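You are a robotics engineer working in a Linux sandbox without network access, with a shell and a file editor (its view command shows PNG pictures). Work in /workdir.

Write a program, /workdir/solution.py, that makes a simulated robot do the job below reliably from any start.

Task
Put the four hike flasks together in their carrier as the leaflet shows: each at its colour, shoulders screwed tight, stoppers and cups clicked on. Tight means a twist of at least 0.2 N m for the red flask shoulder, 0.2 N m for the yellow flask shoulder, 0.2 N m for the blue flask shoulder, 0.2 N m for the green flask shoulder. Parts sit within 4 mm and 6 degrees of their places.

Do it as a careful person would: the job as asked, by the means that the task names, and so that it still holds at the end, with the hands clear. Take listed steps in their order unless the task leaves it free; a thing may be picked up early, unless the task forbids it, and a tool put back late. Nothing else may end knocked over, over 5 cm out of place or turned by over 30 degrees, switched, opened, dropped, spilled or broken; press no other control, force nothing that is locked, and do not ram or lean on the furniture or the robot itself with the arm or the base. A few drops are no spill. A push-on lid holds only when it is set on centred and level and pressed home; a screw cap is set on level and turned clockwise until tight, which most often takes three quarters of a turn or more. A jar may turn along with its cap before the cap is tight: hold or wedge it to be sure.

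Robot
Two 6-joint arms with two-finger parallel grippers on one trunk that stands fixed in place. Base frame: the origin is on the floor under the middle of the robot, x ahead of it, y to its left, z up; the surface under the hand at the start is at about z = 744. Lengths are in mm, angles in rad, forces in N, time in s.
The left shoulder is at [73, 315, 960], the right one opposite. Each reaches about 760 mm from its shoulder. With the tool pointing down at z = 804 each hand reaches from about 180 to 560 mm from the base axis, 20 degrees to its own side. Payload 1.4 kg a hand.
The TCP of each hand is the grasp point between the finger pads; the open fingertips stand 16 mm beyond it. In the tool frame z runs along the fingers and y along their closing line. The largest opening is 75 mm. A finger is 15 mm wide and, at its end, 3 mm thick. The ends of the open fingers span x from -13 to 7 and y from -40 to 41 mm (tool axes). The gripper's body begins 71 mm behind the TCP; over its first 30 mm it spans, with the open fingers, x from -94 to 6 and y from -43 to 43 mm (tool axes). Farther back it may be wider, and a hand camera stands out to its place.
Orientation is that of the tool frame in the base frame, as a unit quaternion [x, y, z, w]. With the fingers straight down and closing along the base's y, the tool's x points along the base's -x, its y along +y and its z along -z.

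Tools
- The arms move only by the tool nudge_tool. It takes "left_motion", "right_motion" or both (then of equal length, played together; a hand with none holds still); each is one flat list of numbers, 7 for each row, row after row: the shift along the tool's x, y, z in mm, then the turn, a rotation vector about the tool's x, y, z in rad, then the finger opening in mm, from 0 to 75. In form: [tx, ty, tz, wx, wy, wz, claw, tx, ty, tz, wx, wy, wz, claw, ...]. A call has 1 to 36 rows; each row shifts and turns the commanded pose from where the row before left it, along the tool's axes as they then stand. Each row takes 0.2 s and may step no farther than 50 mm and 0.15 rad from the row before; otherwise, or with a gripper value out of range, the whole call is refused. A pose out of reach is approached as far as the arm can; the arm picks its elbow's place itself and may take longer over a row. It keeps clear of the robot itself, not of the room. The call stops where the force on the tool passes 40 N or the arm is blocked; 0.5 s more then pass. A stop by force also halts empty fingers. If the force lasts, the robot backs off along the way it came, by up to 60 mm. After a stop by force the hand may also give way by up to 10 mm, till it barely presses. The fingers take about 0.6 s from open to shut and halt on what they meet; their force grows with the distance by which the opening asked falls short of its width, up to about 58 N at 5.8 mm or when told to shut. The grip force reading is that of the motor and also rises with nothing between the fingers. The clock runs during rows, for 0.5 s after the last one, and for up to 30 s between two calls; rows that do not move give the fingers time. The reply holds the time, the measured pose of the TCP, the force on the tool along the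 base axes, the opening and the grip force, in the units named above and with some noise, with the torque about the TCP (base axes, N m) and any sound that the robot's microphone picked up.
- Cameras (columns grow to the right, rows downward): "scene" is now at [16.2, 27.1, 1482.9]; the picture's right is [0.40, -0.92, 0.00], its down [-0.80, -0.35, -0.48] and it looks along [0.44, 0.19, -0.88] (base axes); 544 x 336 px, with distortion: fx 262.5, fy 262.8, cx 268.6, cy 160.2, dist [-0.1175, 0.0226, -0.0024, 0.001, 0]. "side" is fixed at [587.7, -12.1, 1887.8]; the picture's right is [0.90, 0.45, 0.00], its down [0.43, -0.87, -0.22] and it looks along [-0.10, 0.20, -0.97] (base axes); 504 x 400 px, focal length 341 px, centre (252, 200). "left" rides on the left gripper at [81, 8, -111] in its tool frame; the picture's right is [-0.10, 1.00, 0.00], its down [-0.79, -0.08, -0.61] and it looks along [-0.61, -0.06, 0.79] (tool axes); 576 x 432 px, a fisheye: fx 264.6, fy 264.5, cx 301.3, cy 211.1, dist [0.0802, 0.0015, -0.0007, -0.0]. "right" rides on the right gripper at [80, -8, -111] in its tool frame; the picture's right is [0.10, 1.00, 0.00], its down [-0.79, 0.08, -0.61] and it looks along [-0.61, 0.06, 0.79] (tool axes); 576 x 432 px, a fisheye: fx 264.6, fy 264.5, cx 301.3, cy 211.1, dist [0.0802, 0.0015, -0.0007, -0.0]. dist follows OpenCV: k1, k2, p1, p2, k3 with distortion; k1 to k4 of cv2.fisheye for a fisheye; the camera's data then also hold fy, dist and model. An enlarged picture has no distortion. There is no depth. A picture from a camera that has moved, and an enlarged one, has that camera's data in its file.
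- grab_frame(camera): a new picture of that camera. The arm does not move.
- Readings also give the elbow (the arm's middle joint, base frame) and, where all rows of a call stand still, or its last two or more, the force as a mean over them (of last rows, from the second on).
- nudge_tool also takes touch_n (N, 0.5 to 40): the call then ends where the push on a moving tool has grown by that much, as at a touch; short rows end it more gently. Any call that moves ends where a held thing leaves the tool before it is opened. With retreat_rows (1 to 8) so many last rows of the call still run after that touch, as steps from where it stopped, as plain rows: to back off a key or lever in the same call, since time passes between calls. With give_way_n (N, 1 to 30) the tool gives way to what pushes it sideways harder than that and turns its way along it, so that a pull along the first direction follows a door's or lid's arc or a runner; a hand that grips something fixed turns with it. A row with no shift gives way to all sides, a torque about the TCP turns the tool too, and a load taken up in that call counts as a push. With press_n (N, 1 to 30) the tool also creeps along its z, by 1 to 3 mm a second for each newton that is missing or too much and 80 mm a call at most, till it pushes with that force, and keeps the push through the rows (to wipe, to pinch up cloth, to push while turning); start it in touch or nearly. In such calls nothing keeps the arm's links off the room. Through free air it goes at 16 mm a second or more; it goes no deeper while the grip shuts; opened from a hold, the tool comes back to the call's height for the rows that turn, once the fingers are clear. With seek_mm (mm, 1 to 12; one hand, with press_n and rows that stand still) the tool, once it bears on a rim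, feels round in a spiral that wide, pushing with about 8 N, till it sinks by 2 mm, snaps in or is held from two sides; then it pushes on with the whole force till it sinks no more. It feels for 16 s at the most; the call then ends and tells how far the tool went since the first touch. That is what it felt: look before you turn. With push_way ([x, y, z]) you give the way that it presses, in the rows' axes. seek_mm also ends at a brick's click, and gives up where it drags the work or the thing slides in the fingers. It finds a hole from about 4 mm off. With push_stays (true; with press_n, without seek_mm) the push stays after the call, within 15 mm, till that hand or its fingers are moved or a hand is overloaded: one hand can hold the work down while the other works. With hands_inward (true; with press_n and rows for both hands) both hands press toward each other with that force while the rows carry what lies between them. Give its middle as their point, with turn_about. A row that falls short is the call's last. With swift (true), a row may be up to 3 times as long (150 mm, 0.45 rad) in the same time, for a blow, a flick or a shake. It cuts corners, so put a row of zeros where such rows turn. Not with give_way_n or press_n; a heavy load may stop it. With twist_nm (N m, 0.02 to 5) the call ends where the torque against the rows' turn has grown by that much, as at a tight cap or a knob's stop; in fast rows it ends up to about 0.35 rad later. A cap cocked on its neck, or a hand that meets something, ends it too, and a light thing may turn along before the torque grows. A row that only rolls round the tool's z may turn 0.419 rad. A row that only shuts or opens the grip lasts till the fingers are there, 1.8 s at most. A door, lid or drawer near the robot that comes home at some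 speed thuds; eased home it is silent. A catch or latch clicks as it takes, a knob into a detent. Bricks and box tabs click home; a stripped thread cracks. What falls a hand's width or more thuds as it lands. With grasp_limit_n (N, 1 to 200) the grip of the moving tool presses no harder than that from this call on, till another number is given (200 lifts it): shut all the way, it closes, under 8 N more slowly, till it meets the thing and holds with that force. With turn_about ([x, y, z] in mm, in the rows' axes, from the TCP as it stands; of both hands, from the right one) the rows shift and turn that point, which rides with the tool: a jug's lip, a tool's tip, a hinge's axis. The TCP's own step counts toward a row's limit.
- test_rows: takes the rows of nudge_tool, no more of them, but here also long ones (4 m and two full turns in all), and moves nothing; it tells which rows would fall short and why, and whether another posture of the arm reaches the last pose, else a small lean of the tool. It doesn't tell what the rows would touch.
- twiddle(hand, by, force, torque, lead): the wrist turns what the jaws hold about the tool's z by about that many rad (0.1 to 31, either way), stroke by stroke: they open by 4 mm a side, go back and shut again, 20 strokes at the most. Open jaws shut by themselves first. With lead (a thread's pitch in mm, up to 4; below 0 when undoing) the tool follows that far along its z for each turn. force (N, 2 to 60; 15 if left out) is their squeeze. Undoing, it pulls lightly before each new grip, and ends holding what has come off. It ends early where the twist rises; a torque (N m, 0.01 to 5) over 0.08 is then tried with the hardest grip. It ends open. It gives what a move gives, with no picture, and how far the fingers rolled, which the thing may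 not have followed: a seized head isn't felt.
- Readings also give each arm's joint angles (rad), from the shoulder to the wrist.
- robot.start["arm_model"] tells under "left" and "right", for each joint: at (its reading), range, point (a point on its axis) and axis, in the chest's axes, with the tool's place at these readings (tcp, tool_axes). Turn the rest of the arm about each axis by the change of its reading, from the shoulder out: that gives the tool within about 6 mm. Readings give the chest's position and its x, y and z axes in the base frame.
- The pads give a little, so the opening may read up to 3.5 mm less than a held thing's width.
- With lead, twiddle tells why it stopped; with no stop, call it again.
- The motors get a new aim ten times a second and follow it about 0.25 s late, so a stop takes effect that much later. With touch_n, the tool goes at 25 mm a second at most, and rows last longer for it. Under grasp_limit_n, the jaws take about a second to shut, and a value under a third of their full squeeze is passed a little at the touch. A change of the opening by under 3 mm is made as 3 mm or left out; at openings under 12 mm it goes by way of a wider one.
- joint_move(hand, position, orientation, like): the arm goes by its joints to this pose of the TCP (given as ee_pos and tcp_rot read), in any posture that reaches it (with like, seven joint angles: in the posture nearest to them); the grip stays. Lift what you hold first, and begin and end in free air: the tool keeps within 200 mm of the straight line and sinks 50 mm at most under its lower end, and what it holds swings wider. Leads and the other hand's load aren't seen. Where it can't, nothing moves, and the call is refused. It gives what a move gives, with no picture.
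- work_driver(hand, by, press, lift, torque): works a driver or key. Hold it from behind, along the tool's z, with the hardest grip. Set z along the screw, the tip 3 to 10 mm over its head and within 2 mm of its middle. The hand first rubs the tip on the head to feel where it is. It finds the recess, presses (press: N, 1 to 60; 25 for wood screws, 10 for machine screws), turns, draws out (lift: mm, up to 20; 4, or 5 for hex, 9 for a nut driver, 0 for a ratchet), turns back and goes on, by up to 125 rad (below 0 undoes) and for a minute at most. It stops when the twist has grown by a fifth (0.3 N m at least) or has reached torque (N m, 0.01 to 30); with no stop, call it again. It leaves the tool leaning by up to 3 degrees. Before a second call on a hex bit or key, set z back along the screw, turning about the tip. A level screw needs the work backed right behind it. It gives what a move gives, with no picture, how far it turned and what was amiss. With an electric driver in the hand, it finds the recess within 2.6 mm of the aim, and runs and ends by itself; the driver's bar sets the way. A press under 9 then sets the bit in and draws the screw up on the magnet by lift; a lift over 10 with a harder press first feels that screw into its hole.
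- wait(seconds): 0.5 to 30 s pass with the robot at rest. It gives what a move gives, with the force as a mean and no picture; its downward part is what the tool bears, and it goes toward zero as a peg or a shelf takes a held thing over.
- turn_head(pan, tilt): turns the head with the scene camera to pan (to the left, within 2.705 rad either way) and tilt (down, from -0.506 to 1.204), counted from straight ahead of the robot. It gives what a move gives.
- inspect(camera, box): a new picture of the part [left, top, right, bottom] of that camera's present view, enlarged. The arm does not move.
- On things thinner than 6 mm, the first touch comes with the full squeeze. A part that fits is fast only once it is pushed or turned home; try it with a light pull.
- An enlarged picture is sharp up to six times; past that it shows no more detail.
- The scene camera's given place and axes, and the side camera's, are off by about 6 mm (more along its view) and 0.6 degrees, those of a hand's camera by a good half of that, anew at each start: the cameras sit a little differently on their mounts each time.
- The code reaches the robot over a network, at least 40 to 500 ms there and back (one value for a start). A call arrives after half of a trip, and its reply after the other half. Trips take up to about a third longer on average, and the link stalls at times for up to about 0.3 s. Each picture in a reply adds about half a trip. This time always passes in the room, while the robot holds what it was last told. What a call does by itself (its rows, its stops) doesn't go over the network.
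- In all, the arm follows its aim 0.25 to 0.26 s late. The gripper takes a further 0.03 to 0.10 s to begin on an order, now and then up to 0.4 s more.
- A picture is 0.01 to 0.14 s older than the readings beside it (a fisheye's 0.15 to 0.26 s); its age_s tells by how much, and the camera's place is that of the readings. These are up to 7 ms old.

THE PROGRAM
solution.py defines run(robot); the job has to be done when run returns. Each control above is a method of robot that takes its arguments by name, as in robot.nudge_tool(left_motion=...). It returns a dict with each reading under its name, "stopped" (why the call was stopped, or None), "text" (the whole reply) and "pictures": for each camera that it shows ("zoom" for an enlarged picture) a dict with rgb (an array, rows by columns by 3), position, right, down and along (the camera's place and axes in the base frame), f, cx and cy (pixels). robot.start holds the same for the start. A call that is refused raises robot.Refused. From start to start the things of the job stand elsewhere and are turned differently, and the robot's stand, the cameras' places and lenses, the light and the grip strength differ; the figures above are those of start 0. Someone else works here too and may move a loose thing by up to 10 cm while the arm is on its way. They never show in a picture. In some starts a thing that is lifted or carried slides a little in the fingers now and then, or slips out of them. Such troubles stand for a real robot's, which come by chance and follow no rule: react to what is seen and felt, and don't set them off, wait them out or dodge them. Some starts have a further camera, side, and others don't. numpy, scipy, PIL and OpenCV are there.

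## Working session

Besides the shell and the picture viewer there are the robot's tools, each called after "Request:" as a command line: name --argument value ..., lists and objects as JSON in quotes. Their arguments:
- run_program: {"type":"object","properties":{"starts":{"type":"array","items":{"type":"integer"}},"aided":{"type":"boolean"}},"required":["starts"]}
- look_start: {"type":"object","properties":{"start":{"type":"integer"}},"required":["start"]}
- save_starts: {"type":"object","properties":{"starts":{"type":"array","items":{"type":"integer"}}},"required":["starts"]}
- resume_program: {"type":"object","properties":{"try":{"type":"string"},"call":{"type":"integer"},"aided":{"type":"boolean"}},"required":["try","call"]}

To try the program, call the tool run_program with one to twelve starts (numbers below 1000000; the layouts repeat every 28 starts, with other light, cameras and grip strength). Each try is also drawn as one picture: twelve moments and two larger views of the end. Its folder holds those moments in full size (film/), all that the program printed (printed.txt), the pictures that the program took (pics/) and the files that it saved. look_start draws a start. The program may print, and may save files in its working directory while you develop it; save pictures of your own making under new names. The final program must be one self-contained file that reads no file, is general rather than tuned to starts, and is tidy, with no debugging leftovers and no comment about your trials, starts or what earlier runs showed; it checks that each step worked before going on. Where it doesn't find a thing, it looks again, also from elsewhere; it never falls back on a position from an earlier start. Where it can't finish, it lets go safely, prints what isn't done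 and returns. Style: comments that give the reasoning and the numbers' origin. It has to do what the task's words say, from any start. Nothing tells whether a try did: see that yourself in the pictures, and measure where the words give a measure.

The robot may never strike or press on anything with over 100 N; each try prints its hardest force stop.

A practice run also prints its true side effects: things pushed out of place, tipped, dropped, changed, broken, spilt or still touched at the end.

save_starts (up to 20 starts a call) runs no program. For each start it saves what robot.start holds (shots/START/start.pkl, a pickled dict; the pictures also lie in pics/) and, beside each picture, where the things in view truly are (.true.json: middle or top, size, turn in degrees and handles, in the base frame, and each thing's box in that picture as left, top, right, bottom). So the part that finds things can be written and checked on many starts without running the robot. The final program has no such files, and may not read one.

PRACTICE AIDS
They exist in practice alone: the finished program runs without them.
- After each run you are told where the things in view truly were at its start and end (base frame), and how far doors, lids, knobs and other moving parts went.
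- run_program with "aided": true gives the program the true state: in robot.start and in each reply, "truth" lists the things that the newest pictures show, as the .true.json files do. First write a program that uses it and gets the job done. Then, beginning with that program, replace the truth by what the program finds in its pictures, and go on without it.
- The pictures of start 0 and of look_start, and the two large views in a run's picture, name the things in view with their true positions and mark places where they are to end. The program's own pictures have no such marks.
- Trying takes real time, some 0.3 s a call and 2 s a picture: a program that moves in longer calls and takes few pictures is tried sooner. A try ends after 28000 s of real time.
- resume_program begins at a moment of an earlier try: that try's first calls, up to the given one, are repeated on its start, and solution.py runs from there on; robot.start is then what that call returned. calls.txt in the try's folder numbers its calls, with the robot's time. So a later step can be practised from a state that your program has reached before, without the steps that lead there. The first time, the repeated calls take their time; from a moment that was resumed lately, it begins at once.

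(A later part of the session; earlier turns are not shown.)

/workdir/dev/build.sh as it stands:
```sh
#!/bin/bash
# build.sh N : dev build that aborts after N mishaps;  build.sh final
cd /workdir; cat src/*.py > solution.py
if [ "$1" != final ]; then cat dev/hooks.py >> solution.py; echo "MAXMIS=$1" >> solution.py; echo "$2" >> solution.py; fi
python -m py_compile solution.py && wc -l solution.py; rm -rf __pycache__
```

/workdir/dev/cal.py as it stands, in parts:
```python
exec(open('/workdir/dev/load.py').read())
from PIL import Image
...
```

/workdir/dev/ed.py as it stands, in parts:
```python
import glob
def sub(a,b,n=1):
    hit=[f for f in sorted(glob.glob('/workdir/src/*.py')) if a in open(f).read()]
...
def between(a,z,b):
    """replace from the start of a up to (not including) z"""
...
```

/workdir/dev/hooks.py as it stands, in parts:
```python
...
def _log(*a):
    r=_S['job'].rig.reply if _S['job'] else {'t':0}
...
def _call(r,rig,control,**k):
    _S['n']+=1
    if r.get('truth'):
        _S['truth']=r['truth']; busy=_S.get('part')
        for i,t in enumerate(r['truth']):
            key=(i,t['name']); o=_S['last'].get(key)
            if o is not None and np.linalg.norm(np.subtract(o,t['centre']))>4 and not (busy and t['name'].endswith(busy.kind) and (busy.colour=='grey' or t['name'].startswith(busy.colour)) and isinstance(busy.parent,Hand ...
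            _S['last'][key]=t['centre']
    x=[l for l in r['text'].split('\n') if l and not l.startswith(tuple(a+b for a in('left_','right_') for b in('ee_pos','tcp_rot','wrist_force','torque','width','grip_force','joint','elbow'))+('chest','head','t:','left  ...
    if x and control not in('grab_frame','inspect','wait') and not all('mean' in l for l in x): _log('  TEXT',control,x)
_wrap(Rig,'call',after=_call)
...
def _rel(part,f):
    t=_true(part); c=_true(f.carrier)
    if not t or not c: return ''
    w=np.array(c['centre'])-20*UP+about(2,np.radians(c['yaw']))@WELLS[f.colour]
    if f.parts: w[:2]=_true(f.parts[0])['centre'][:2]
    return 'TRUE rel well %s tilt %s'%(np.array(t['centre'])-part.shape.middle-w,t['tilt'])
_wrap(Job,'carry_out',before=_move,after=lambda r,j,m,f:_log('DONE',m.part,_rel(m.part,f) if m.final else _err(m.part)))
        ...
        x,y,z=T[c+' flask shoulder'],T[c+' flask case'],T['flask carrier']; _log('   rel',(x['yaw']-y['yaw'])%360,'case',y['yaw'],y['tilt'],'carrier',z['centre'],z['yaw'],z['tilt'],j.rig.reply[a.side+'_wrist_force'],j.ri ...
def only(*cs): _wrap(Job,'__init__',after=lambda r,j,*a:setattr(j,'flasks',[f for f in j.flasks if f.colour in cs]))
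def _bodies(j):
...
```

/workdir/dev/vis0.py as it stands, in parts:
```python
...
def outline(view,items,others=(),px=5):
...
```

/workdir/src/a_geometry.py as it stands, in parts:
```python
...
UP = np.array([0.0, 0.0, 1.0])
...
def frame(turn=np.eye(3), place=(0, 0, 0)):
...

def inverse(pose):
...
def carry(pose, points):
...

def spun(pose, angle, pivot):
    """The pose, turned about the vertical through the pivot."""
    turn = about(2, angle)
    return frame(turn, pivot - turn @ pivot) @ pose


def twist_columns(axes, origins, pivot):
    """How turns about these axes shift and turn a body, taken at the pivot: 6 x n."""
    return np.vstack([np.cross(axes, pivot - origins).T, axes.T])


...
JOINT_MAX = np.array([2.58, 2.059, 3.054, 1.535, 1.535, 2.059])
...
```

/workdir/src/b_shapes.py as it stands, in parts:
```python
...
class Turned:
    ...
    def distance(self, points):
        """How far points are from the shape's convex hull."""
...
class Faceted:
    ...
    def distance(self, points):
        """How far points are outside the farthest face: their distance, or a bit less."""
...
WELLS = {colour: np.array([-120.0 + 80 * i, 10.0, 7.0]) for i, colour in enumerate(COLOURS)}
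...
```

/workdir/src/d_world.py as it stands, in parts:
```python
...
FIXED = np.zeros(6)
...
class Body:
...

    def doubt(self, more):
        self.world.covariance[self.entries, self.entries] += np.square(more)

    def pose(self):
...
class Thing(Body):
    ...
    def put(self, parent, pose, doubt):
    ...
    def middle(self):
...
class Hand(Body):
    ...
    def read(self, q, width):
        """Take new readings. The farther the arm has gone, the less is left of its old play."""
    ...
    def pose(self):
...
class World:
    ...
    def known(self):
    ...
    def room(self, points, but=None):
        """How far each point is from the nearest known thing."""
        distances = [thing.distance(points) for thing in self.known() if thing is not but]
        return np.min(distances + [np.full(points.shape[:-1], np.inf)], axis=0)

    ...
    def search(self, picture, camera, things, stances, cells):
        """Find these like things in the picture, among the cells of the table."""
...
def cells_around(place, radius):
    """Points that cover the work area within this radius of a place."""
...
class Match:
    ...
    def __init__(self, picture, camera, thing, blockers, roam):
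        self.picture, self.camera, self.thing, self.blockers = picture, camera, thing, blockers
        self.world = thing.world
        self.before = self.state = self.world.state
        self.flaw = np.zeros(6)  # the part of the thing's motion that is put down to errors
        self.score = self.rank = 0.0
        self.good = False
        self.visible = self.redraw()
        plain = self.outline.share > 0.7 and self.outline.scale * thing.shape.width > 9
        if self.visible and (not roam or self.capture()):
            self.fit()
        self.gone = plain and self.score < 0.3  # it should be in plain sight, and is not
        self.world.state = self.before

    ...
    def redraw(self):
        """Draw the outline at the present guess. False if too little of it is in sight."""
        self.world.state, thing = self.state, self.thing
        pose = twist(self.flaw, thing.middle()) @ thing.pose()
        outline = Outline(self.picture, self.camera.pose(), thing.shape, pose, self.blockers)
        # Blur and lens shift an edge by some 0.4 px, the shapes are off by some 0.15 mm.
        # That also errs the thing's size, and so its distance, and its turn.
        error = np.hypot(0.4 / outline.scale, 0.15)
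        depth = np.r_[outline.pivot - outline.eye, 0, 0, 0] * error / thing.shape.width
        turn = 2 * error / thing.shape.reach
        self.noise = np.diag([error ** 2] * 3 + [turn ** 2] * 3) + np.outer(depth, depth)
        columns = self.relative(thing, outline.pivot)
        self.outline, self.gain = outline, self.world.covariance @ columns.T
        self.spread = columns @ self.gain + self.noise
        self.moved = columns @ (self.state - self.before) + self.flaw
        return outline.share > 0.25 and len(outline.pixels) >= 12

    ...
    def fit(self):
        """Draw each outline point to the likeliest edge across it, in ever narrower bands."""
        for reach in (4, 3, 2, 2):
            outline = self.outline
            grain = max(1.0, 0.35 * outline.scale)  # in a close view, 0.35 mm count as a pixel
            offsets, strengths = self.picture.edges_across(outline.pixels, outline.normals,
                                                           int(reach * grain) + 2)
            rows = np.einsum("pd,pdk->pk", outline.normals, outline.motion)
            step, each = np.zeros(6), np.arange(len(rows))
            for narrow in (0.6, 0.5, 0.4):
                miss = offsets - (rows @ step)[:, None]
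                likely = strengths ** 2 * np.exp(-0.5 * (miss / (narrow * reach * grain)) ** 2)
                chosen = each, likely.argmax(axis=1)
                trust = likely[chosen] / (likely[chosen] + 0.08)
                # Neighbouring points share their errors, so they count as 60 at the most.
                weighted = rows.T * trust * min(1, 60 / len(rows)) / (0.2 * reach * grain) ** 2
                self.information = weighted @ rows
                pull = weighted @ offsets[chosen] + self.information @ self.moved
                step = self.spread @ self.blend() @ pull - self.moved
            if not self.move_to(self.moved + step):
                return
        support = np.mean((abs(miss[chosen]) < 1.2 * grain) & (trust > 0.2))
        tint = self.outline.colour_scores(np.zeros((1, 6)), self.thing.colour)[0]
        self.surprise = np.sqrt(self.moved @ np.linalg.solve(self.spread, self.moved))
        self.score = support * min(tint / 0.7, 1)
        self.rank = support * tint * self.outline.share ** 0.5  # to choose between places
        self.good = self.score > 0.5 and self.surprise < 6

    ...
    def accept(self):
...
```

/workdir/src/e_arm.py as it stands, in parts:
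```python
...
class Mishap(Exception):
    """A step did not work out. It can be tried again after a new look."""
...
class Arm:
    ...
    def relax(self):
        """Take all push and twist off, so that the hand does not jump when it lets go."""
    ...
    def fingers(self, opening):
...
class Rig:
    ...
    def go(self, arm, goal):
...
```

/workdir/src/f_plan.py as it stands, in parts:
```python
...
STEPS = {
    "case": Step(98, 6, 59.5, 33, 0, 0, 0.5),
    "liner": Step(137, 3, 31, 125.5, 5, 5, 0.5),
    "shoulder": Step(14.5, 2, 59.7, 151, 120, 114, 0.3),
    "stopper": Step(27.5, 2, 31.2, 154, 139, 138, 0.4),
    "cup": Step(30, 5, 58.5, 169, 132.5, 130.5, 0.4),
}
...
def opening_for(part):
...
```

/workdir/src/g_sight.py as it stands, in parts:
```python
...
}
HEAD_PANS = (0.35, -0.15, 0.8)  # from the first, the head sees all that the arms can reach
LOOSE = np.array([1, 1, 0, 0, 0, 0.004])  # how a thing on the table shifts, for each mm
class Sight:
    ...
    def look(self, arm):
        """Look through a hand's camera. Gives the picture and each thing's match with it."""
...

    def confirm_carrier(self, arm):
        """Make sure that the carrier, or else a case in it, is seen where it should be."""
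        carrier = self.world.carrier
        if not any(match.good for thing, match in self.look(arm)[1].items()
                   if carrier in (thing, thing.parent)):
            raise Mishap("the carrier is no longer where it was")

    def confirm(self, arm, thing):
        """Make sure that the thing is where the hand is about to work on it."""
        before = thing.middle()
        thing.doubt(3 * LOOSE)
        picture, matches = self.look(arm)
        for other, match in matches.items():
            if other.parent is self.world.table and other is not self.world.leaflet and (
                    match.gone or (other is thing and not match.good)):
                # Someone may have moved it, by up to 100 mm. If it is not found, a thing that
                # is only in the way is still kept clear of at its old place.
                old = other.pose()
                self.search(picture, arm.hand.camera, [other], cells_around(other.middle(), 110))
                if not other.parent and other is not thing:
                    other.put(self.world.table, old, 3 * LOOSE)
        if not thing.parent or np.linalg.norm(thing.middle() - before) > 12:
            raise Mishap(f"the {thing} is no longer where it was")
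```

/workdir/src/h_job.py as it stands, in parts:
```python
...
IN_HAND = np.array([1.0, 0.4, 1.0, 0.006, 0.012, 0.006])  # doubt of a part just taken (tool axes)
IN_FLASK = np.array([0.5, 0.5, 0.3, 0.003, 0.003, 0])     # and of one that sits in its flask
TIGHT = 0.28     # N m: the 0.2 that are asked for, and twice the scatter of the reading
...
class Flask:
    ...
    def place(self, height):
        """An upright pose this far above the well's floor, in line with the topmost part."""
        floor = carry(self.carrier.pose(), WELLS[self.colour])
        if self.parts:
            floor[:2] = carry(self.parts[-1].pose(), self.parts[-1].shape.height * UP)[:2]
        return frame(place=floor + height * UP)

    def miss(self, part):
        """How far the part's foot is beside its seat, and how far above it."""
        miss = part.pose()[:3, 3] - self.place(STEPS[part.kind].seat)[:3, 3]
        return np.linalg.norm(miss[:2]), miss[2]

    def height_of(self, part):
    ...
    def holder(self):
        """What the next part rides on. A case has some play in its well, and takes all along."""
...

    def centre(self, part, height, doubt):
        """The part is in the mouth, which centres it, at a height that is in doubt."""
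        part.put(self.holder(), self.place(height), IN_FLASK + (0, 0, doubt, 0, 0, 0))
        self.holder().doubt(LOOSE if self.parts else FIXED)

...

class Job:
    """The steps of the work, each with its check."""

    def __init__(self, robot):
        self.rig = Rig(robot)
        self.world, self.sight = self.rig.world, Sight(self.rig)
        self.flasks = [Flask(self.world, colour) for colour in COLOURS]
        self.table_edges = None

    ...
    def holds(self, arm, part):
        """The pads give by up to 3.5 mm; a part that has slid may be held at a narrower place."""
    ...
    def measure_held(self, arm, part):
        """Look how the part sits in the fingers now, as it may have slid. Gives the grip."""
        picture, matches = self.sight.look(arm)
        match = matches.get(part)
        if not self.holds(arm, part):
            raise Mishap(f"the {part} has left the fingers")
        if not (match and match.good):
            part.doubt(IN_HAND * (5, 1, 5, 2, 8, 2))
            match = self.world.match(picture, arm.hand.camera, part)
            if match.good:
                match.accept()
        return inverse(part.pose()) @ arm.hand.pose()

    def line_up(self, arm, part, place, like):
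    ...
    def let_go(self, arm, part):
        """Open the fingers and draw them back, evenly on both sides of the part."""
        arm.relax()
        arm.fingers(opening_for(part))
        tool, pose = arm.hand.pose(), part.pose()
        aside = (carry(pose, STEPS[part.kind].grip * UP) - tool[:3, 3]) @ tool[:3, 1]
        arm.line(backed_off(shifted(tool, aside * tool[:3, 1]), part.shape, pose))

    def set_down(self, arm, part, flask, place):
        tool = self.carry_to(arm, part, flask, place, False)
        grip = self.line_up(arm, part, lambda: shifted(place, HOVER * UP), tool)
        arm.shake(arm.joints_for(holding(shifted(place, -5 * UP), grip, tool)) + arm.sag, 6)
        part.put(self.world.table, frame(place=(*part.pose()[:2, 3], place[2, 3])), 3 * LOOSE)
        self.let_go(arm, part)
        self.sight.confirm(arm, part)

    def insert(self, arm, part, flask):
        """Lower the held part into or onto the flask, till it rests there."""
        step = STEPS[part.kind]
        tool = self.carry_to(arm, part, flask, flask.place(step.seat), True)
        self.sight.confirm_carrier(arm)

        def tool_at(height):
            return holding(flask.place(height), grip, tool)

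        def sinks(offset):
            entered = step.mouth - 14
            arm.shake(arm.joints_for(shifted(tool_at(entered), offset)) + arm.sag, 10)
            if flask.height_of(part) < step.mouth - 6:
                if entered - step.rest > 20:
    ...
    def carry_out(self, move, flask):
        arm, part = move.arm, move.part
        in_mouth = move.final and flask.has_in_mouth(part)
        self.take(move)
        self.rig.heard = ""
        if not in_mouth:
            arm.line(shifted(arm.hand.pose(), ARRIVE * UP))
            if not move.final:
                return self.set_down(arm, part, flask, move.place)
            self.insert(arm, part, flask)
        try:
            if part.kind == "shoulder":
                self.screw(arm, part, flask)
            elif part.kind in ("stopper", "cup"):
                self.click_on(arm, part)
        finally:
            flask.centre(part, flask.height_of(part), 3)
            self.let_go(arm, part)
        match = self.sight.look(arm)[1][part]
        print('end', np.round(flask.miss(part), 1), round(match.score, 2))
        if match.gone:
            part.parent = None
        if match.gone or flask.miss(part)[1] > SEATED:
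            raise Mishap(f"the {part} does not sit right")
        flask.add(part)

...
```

View /tmp/m.jpg

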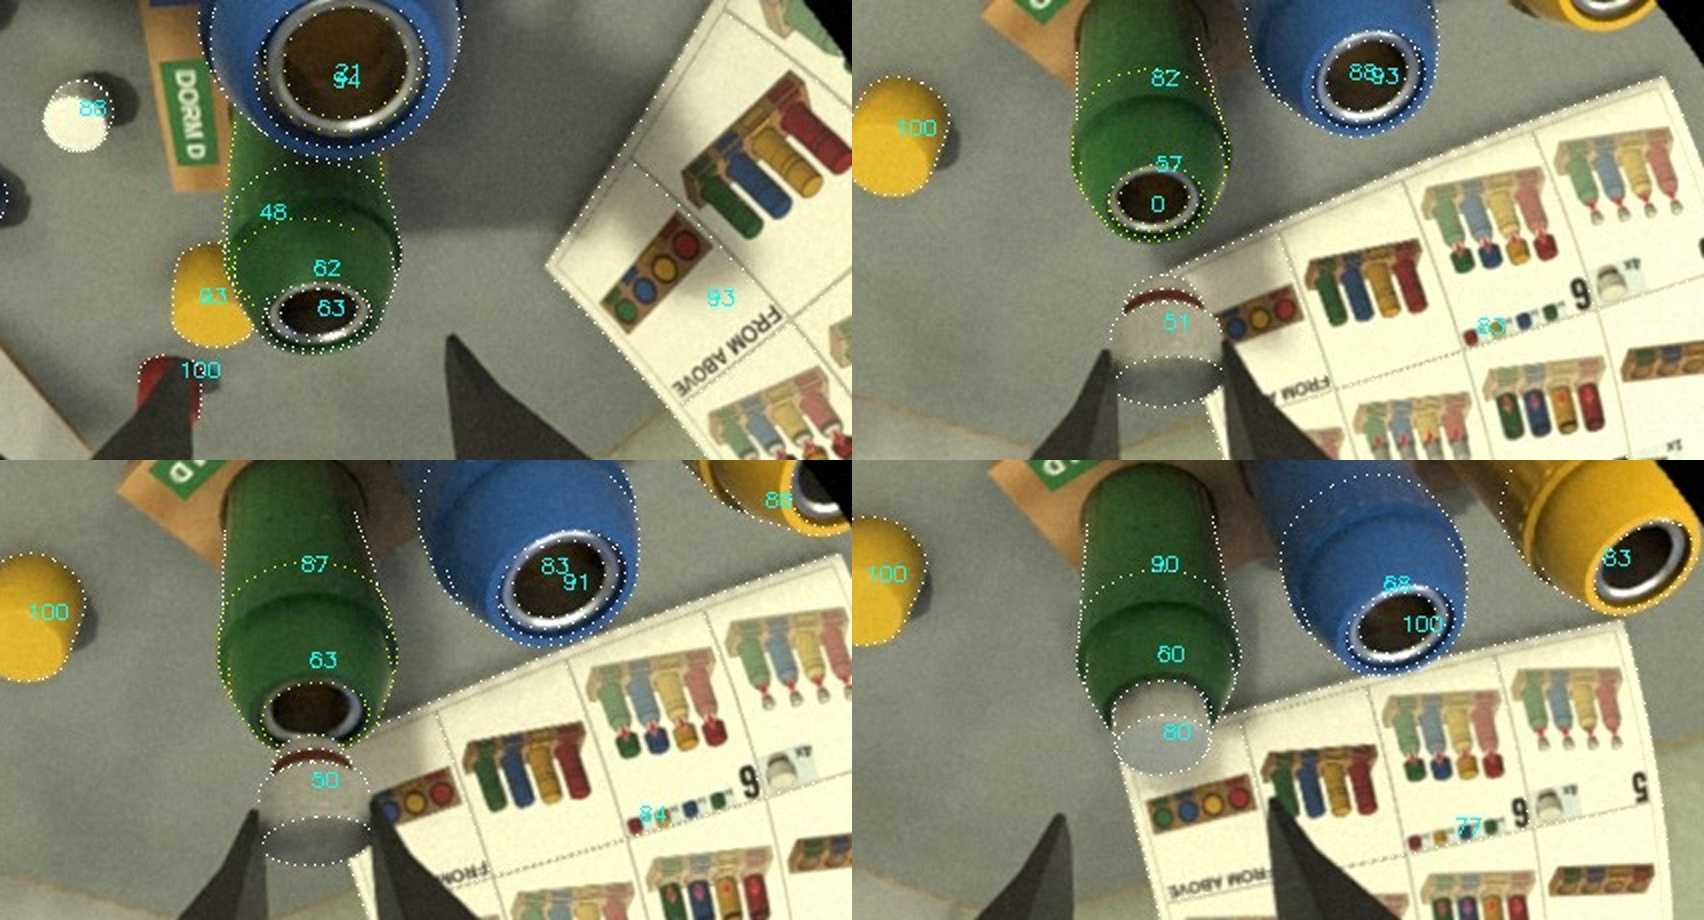

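```bash
cd /workdir; for k in case liner shoulder stopper cup; do grep -h "DONE.*$k TRUE" runs/03[01]_start*/log.txt | sed 's/.*well \[//; s/\].*//' | awk -v k=$k '{s+=$3;n++} END{print k,s/n,n}'; done; grep -h -E "push [123][0-9]|heard" runs/031_start{2,8}/log.txt runs/030_start*/log.txt | sed 's/^[0-9/]* *//; s/TRUE rel well//; s/TEXT nudge_tool//' | tr -s ' ' | awk '/heard/{print; next}{printf "%s | ", $0}' | cut -c1-200
```

```text
case -0.354717 53
liner 5.2 22
shoulder 113.056 18
stopper 136.933 6
cup 130.167 6
 ['heard: snap']
push 12 [ 3.6 -3.6]  | push 12 [ 0.6 -1.2]  | push 19 [ 1.9 -2.8]  | push 25 [ 4.3 -5.7]  | push 30 [ 5.9 -11.7]  |  ['heard: snap']
push 34 [ 8. -13.8]  | push 12 [ 4.5 -0.8] [ -2. -1. 138.9] tilt 0 | push 19 [ 6.8 -2.6] [ -2. -1. 138.9] tilt 0 | push 25 [ 9.8 -5.9] [ -2. -1. 138.9] tilt 1 | push 30 [ 11.1 -11.3] [ -2. -1. 137.9] 
push 34 [ 8.7 -13.6] [ 2. 0. 136.9] tilt 1 | push 12 [ 2.9 -2.1] [ 0. -1. 137.9] tilt 1 |  ['heard: snap']
push 19 [ 7. -5.4] [ -1. -1. 136.9] tilt 0 | push 12 [ 5.9 -2.1] [ -1. -1. 138.9] tilt 1 | push 19 [ 8. -4.6] [ 0. -2. 138.9] tilt 1 | push 25 [11.1 -8.2] [ -1. -2. 138.9] tilt 1 | push 30 [ 12.7 -14.
push 19 [ 2.7 -7.7] [ -1. -2. 136.9] tilt 0 |  ['heard: snap']
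push 12 [ 3.6 -4. ] [ -2. 1. 136.9] tilt 1 | push 12 [ 2.5 -3.7]  |  ['heard: snap']
push 19 [ 4.4 -6.2]  | push 12 [ 1.1 -3.8]  |  ['heard: snap']
push 19 [ 3.4 -6.4]  | push 12 [ 2.7 -2.2]  |  ['heard: snap']
push 19 [ 4.4 -4.6]  | push 12 [ 1.9 -2.4] [ -2.8 0.7 131.5] tilt 1 |  ['heard: snap']
push 19 [ 2.6 -4.9] [ -1.8 0.7 130.5] tilt 0 |  ['heard: snap']
push 12 [ 5.1 -3.3] [ -1.3 1. 137. ] tilt 1 | push 12 [ 3.5 -3.4] [ -2.3 -0. 131.5] tilt 1 |  ['heard: snap']
push 19 [ 4. -6.8] [ -1.3 -0. 130.5] tilt 0 | push 12 [ 1.5 -2.7]  |  ['heard: snap']
push 19 [ 2.5 -5.4]  | push 12 [ 1.4 -2.4] [ -1.5 -0.3 130.5] tilt 2 |  ['heard: snap']
push 19 [ 4.5 -5. ] [ -1.5 0.7 130.5] tilt 1 | push 12 [ 4.7 -1.7]  |  ['heard: snap']
push 19 [ 6.4 -4.2]  | push 12 [ 1.8 -2.3] [ -1.4 1. 130.5] tilt 1 |  ['heard: snap']
push 19 [ 6. -5.9] [ -1.4 1. 130.5] tilt 1 | push 12 [ 2.4 -1.6]  |  ['heard: snap']
push 19 [ 5.1 -4.1]  | push 12 [ 0.8 -2. ] [ -2.5 0.3 131.5] tilt 2 |  ['heard: snap']
push 19 [ 3. -5.3] [ -2.5 1.3 130.5] tilt 1 | push 12 [ 4.4 -2. ] [ -1.7 0.6 138. ] tilt 1 |  ['heard: snap']
push 19 [ 6.8 -4.4] [ -1.7 0.6 137. ] tilt 0 | push 12 [ 0.8 -1.9] [ -1.7 0.6 130.5] tilt 0 |  ['heard: snap']
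push 19 [ 2.6 -4.5] [ -0.7 0.6 129.5] tilt 0 | 
```

```bash
cd /workdir; cat > /tmp/e.py <<'E'
import sys; sys.path.insert(0,'/workdir/dev')
from ed import *
between('def spun(','def twist_columns','')
sub('''    def doubt(self, more):
''','''    def rides_on(self, other):
        return self is other or bool(self.parent) and self.parent.rides_on(other)

    def doubt(self, more):
''')
sub('''distances = [thing.distance(points) for thing in self.known() if thing is not but]''','''distances = [thing.distance(points) for thing in self.known() if not thing.rides_on(but)]''')
sub('''        return outline.share > 0.25 and len(outline.pixels) >= 12''','''        return len(outline.pixels) >= (12 if outline.share > 0.25 else 50)''')
sub('''        self.world = thing.world
        self.before''','''        self.world, self.roam = thing.world, roam
        self.before''')
sub('''        self.score = support * min(tint / 0.7, 1)
''','''        # A thing that is only followed need not prove its colours, as the hand may shade it.
        self.score = support * min(tint / (0.45 if self.roam else 0.7), 1)
''')
between('    def confirm_carrier(self, arm):','    def confirm(self, arm, thing):','''    def confirm_carrier(self, arm):
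        """Make sure that the carrier, or a part in it, is seen where it should be."""
        carrier, here = self.world.carrier, arm.hand.q
        if not any(match.good and thing.rides_on(carrier)
                   for thing, match in self.look(arm)[1].items()):
            self.rig.go(arm, np.minimum(here + LOOK_DOWN, JOINT_MAX - 0.05))
            self.confirm(arm, carrier)
            self.rig.go(arm, here)

''')
sub('''HEAD_PANS = (''','''LOOK_DOWN = np.array([0, -0.4, 0, 0.9, 0, 0])  # lifts a far tilted hand, so it sees what is below
HEAD_PANS = (''')
between('''        before = thing.middle()
        thing.doubt(3 * LOOSE)''','''            raise Mishap(f"the {thing} is no longer''','''        before, missing = thing.middle(), []
        thing.doubt(3 * LOOSE)
        picture, matches = self.look(arm)
        for other, match in matches.items():
            if other.parent is self.world.table and other is not self.world.leaflet and (
                    match.gone or (other is thing and not match.good)):
                # Someone may have moved it, by up to 100 mm. If it is not found, the arms
                # still keep clear of its old place.
                old = other.pose()
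                self.search(picture, arm.hand.camera, [other], cells_around(other.middle(), 110))
                if not other.parent:
                    other.put(self.world.table, old, 3 * LOOSE)
                    missing.append(other)
        if thing in missing or np.linalg.norm(thing.middle() - before) > 12:
''')
sub('151, 120, 114, 0.3','151, 119, 113, 0.3'); sub('154, 139, 138, 0.4','154, 139, 137, 0.4'); sub('169, 132.5, 130.5, 0.4','169, 132, 130, 0.4')
between('''        """An upright pose this far above the well's floor, in line''','''    def miss(self''','''        """An upright pose this far above the well's floor, on the case's axis if that is in."""
        point = carry(self.carrier.pose(), WELLS[self.colour] + height * UP)
        if self.parts:
            point[:2] = carry(self.parts[0].pose(), height * UP)[:2]
        return frame(place=point)

''')
between('''    def centre(self, part, height, doubt):''','''class Job:''','''    def loosen(self):
        self.holder().doubt(LOOSE if self.parts else FIXED)

    def centre(self, part, height, doubt):
        """The part is in the mouth, which centres it, at a height that is in doubt."""
        place = self.place(max(height, STEPS[part.kind].seat))
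        part.put(self.holder(), place, IN_FLASK + (0, 0, doubt, 0, 0, 0))
        self.loosen()

    def add(self, part):
        self.centre(part, STEPS[part.kind].seat, 0)
        self.parts.append(part)


''')
between('''        picture, matches = self.sight.look(arm)
        match = matches.get(part)''','''        return inverse(part.pose()) @ arm.hand.pose()''','''        picture, matches = self.sight.look(arm)
        if not self.holds(arm, part):
            raise Mishap(f"the {part} has left the fingers")
        unslid = self.world.covariance.copy()
        part.doubt(SLIDE)
        slid = self.world.match(picture, arm.hand.camera, part)
        if slid.good and slid.score > matches[part].score + 0.12:
            slid.accept()
        else:
            self.world.covariance = unslid
''')
sub('''IN_FLASK = np.array([0.5, 0.5, 0.3, 0.003, 0.003, 0])     # and of one''','''SLIDE = np.array([4.0, 0.4, 4.0, 0.01, 0.1, 0.01])        # of one that has slid in the fingers
IN_FLASK = np.array([0.5, 0.5, 0.3, 0.003, 0.003, 0])     # and of one''')
sub('''        self.sight.confirm_carrier(arm)
''','''        flask.loosen()
        self.sight.confirm_carrier(arm)
''')
sub('''        self.rig.heard = ""
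        if not in_mouth:
''','''        if not in_mouth:
            self.rig.heard = ""
''')
sub('''            flask.centre(part, flask.height_of(part), 3)
            self.let_go(arm, part)''','''            arm.relax()
            flask.centre(part, flask.height_of(part), 2)
            self.let_go(arm, part)''')
sub('''        arm.relax()
        arm.fingers(opening_for(part))''','''        arm.fingers(opening_for(part))''')
sub('''        part.put(self.world.table, frame(place=(*part.pose()''','''        arm.relax()
        part.put(self.world.table, frame(place=(*part.pose()''')
E
python /tmp/e.py; python - <<'E'
s=open('/workdir/dev/hooks.py').read()
s=s.replace("and not all('mean' in l for l in x): _log('  TEXT',control,x)","and not all('mean' in l or 'so far' in l for l in x): _log('  TEXT',control,x,*([r[a+'_wrist_force'] for a in('left','right')] if r.get('stopped') else []))")
s=s.replace("def only(","def _acc(m):\n    if isinstance(m.thing.parent,Hand) and m.thing.kind!='gripper' and m.spread[3:,3:].trace()>.008: _log('  SLID',m.thing,np.round(m.moved[:3],1),np.degrees(m.moved[3:]),round(m.score,2))\n_wrap(Match,'accept',before=_acc)\ndef only(")
open('/workdir/dev/hooks.py','w').write(s)
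E
dev/build.sh 8
```

```text
1943 solution.py
```

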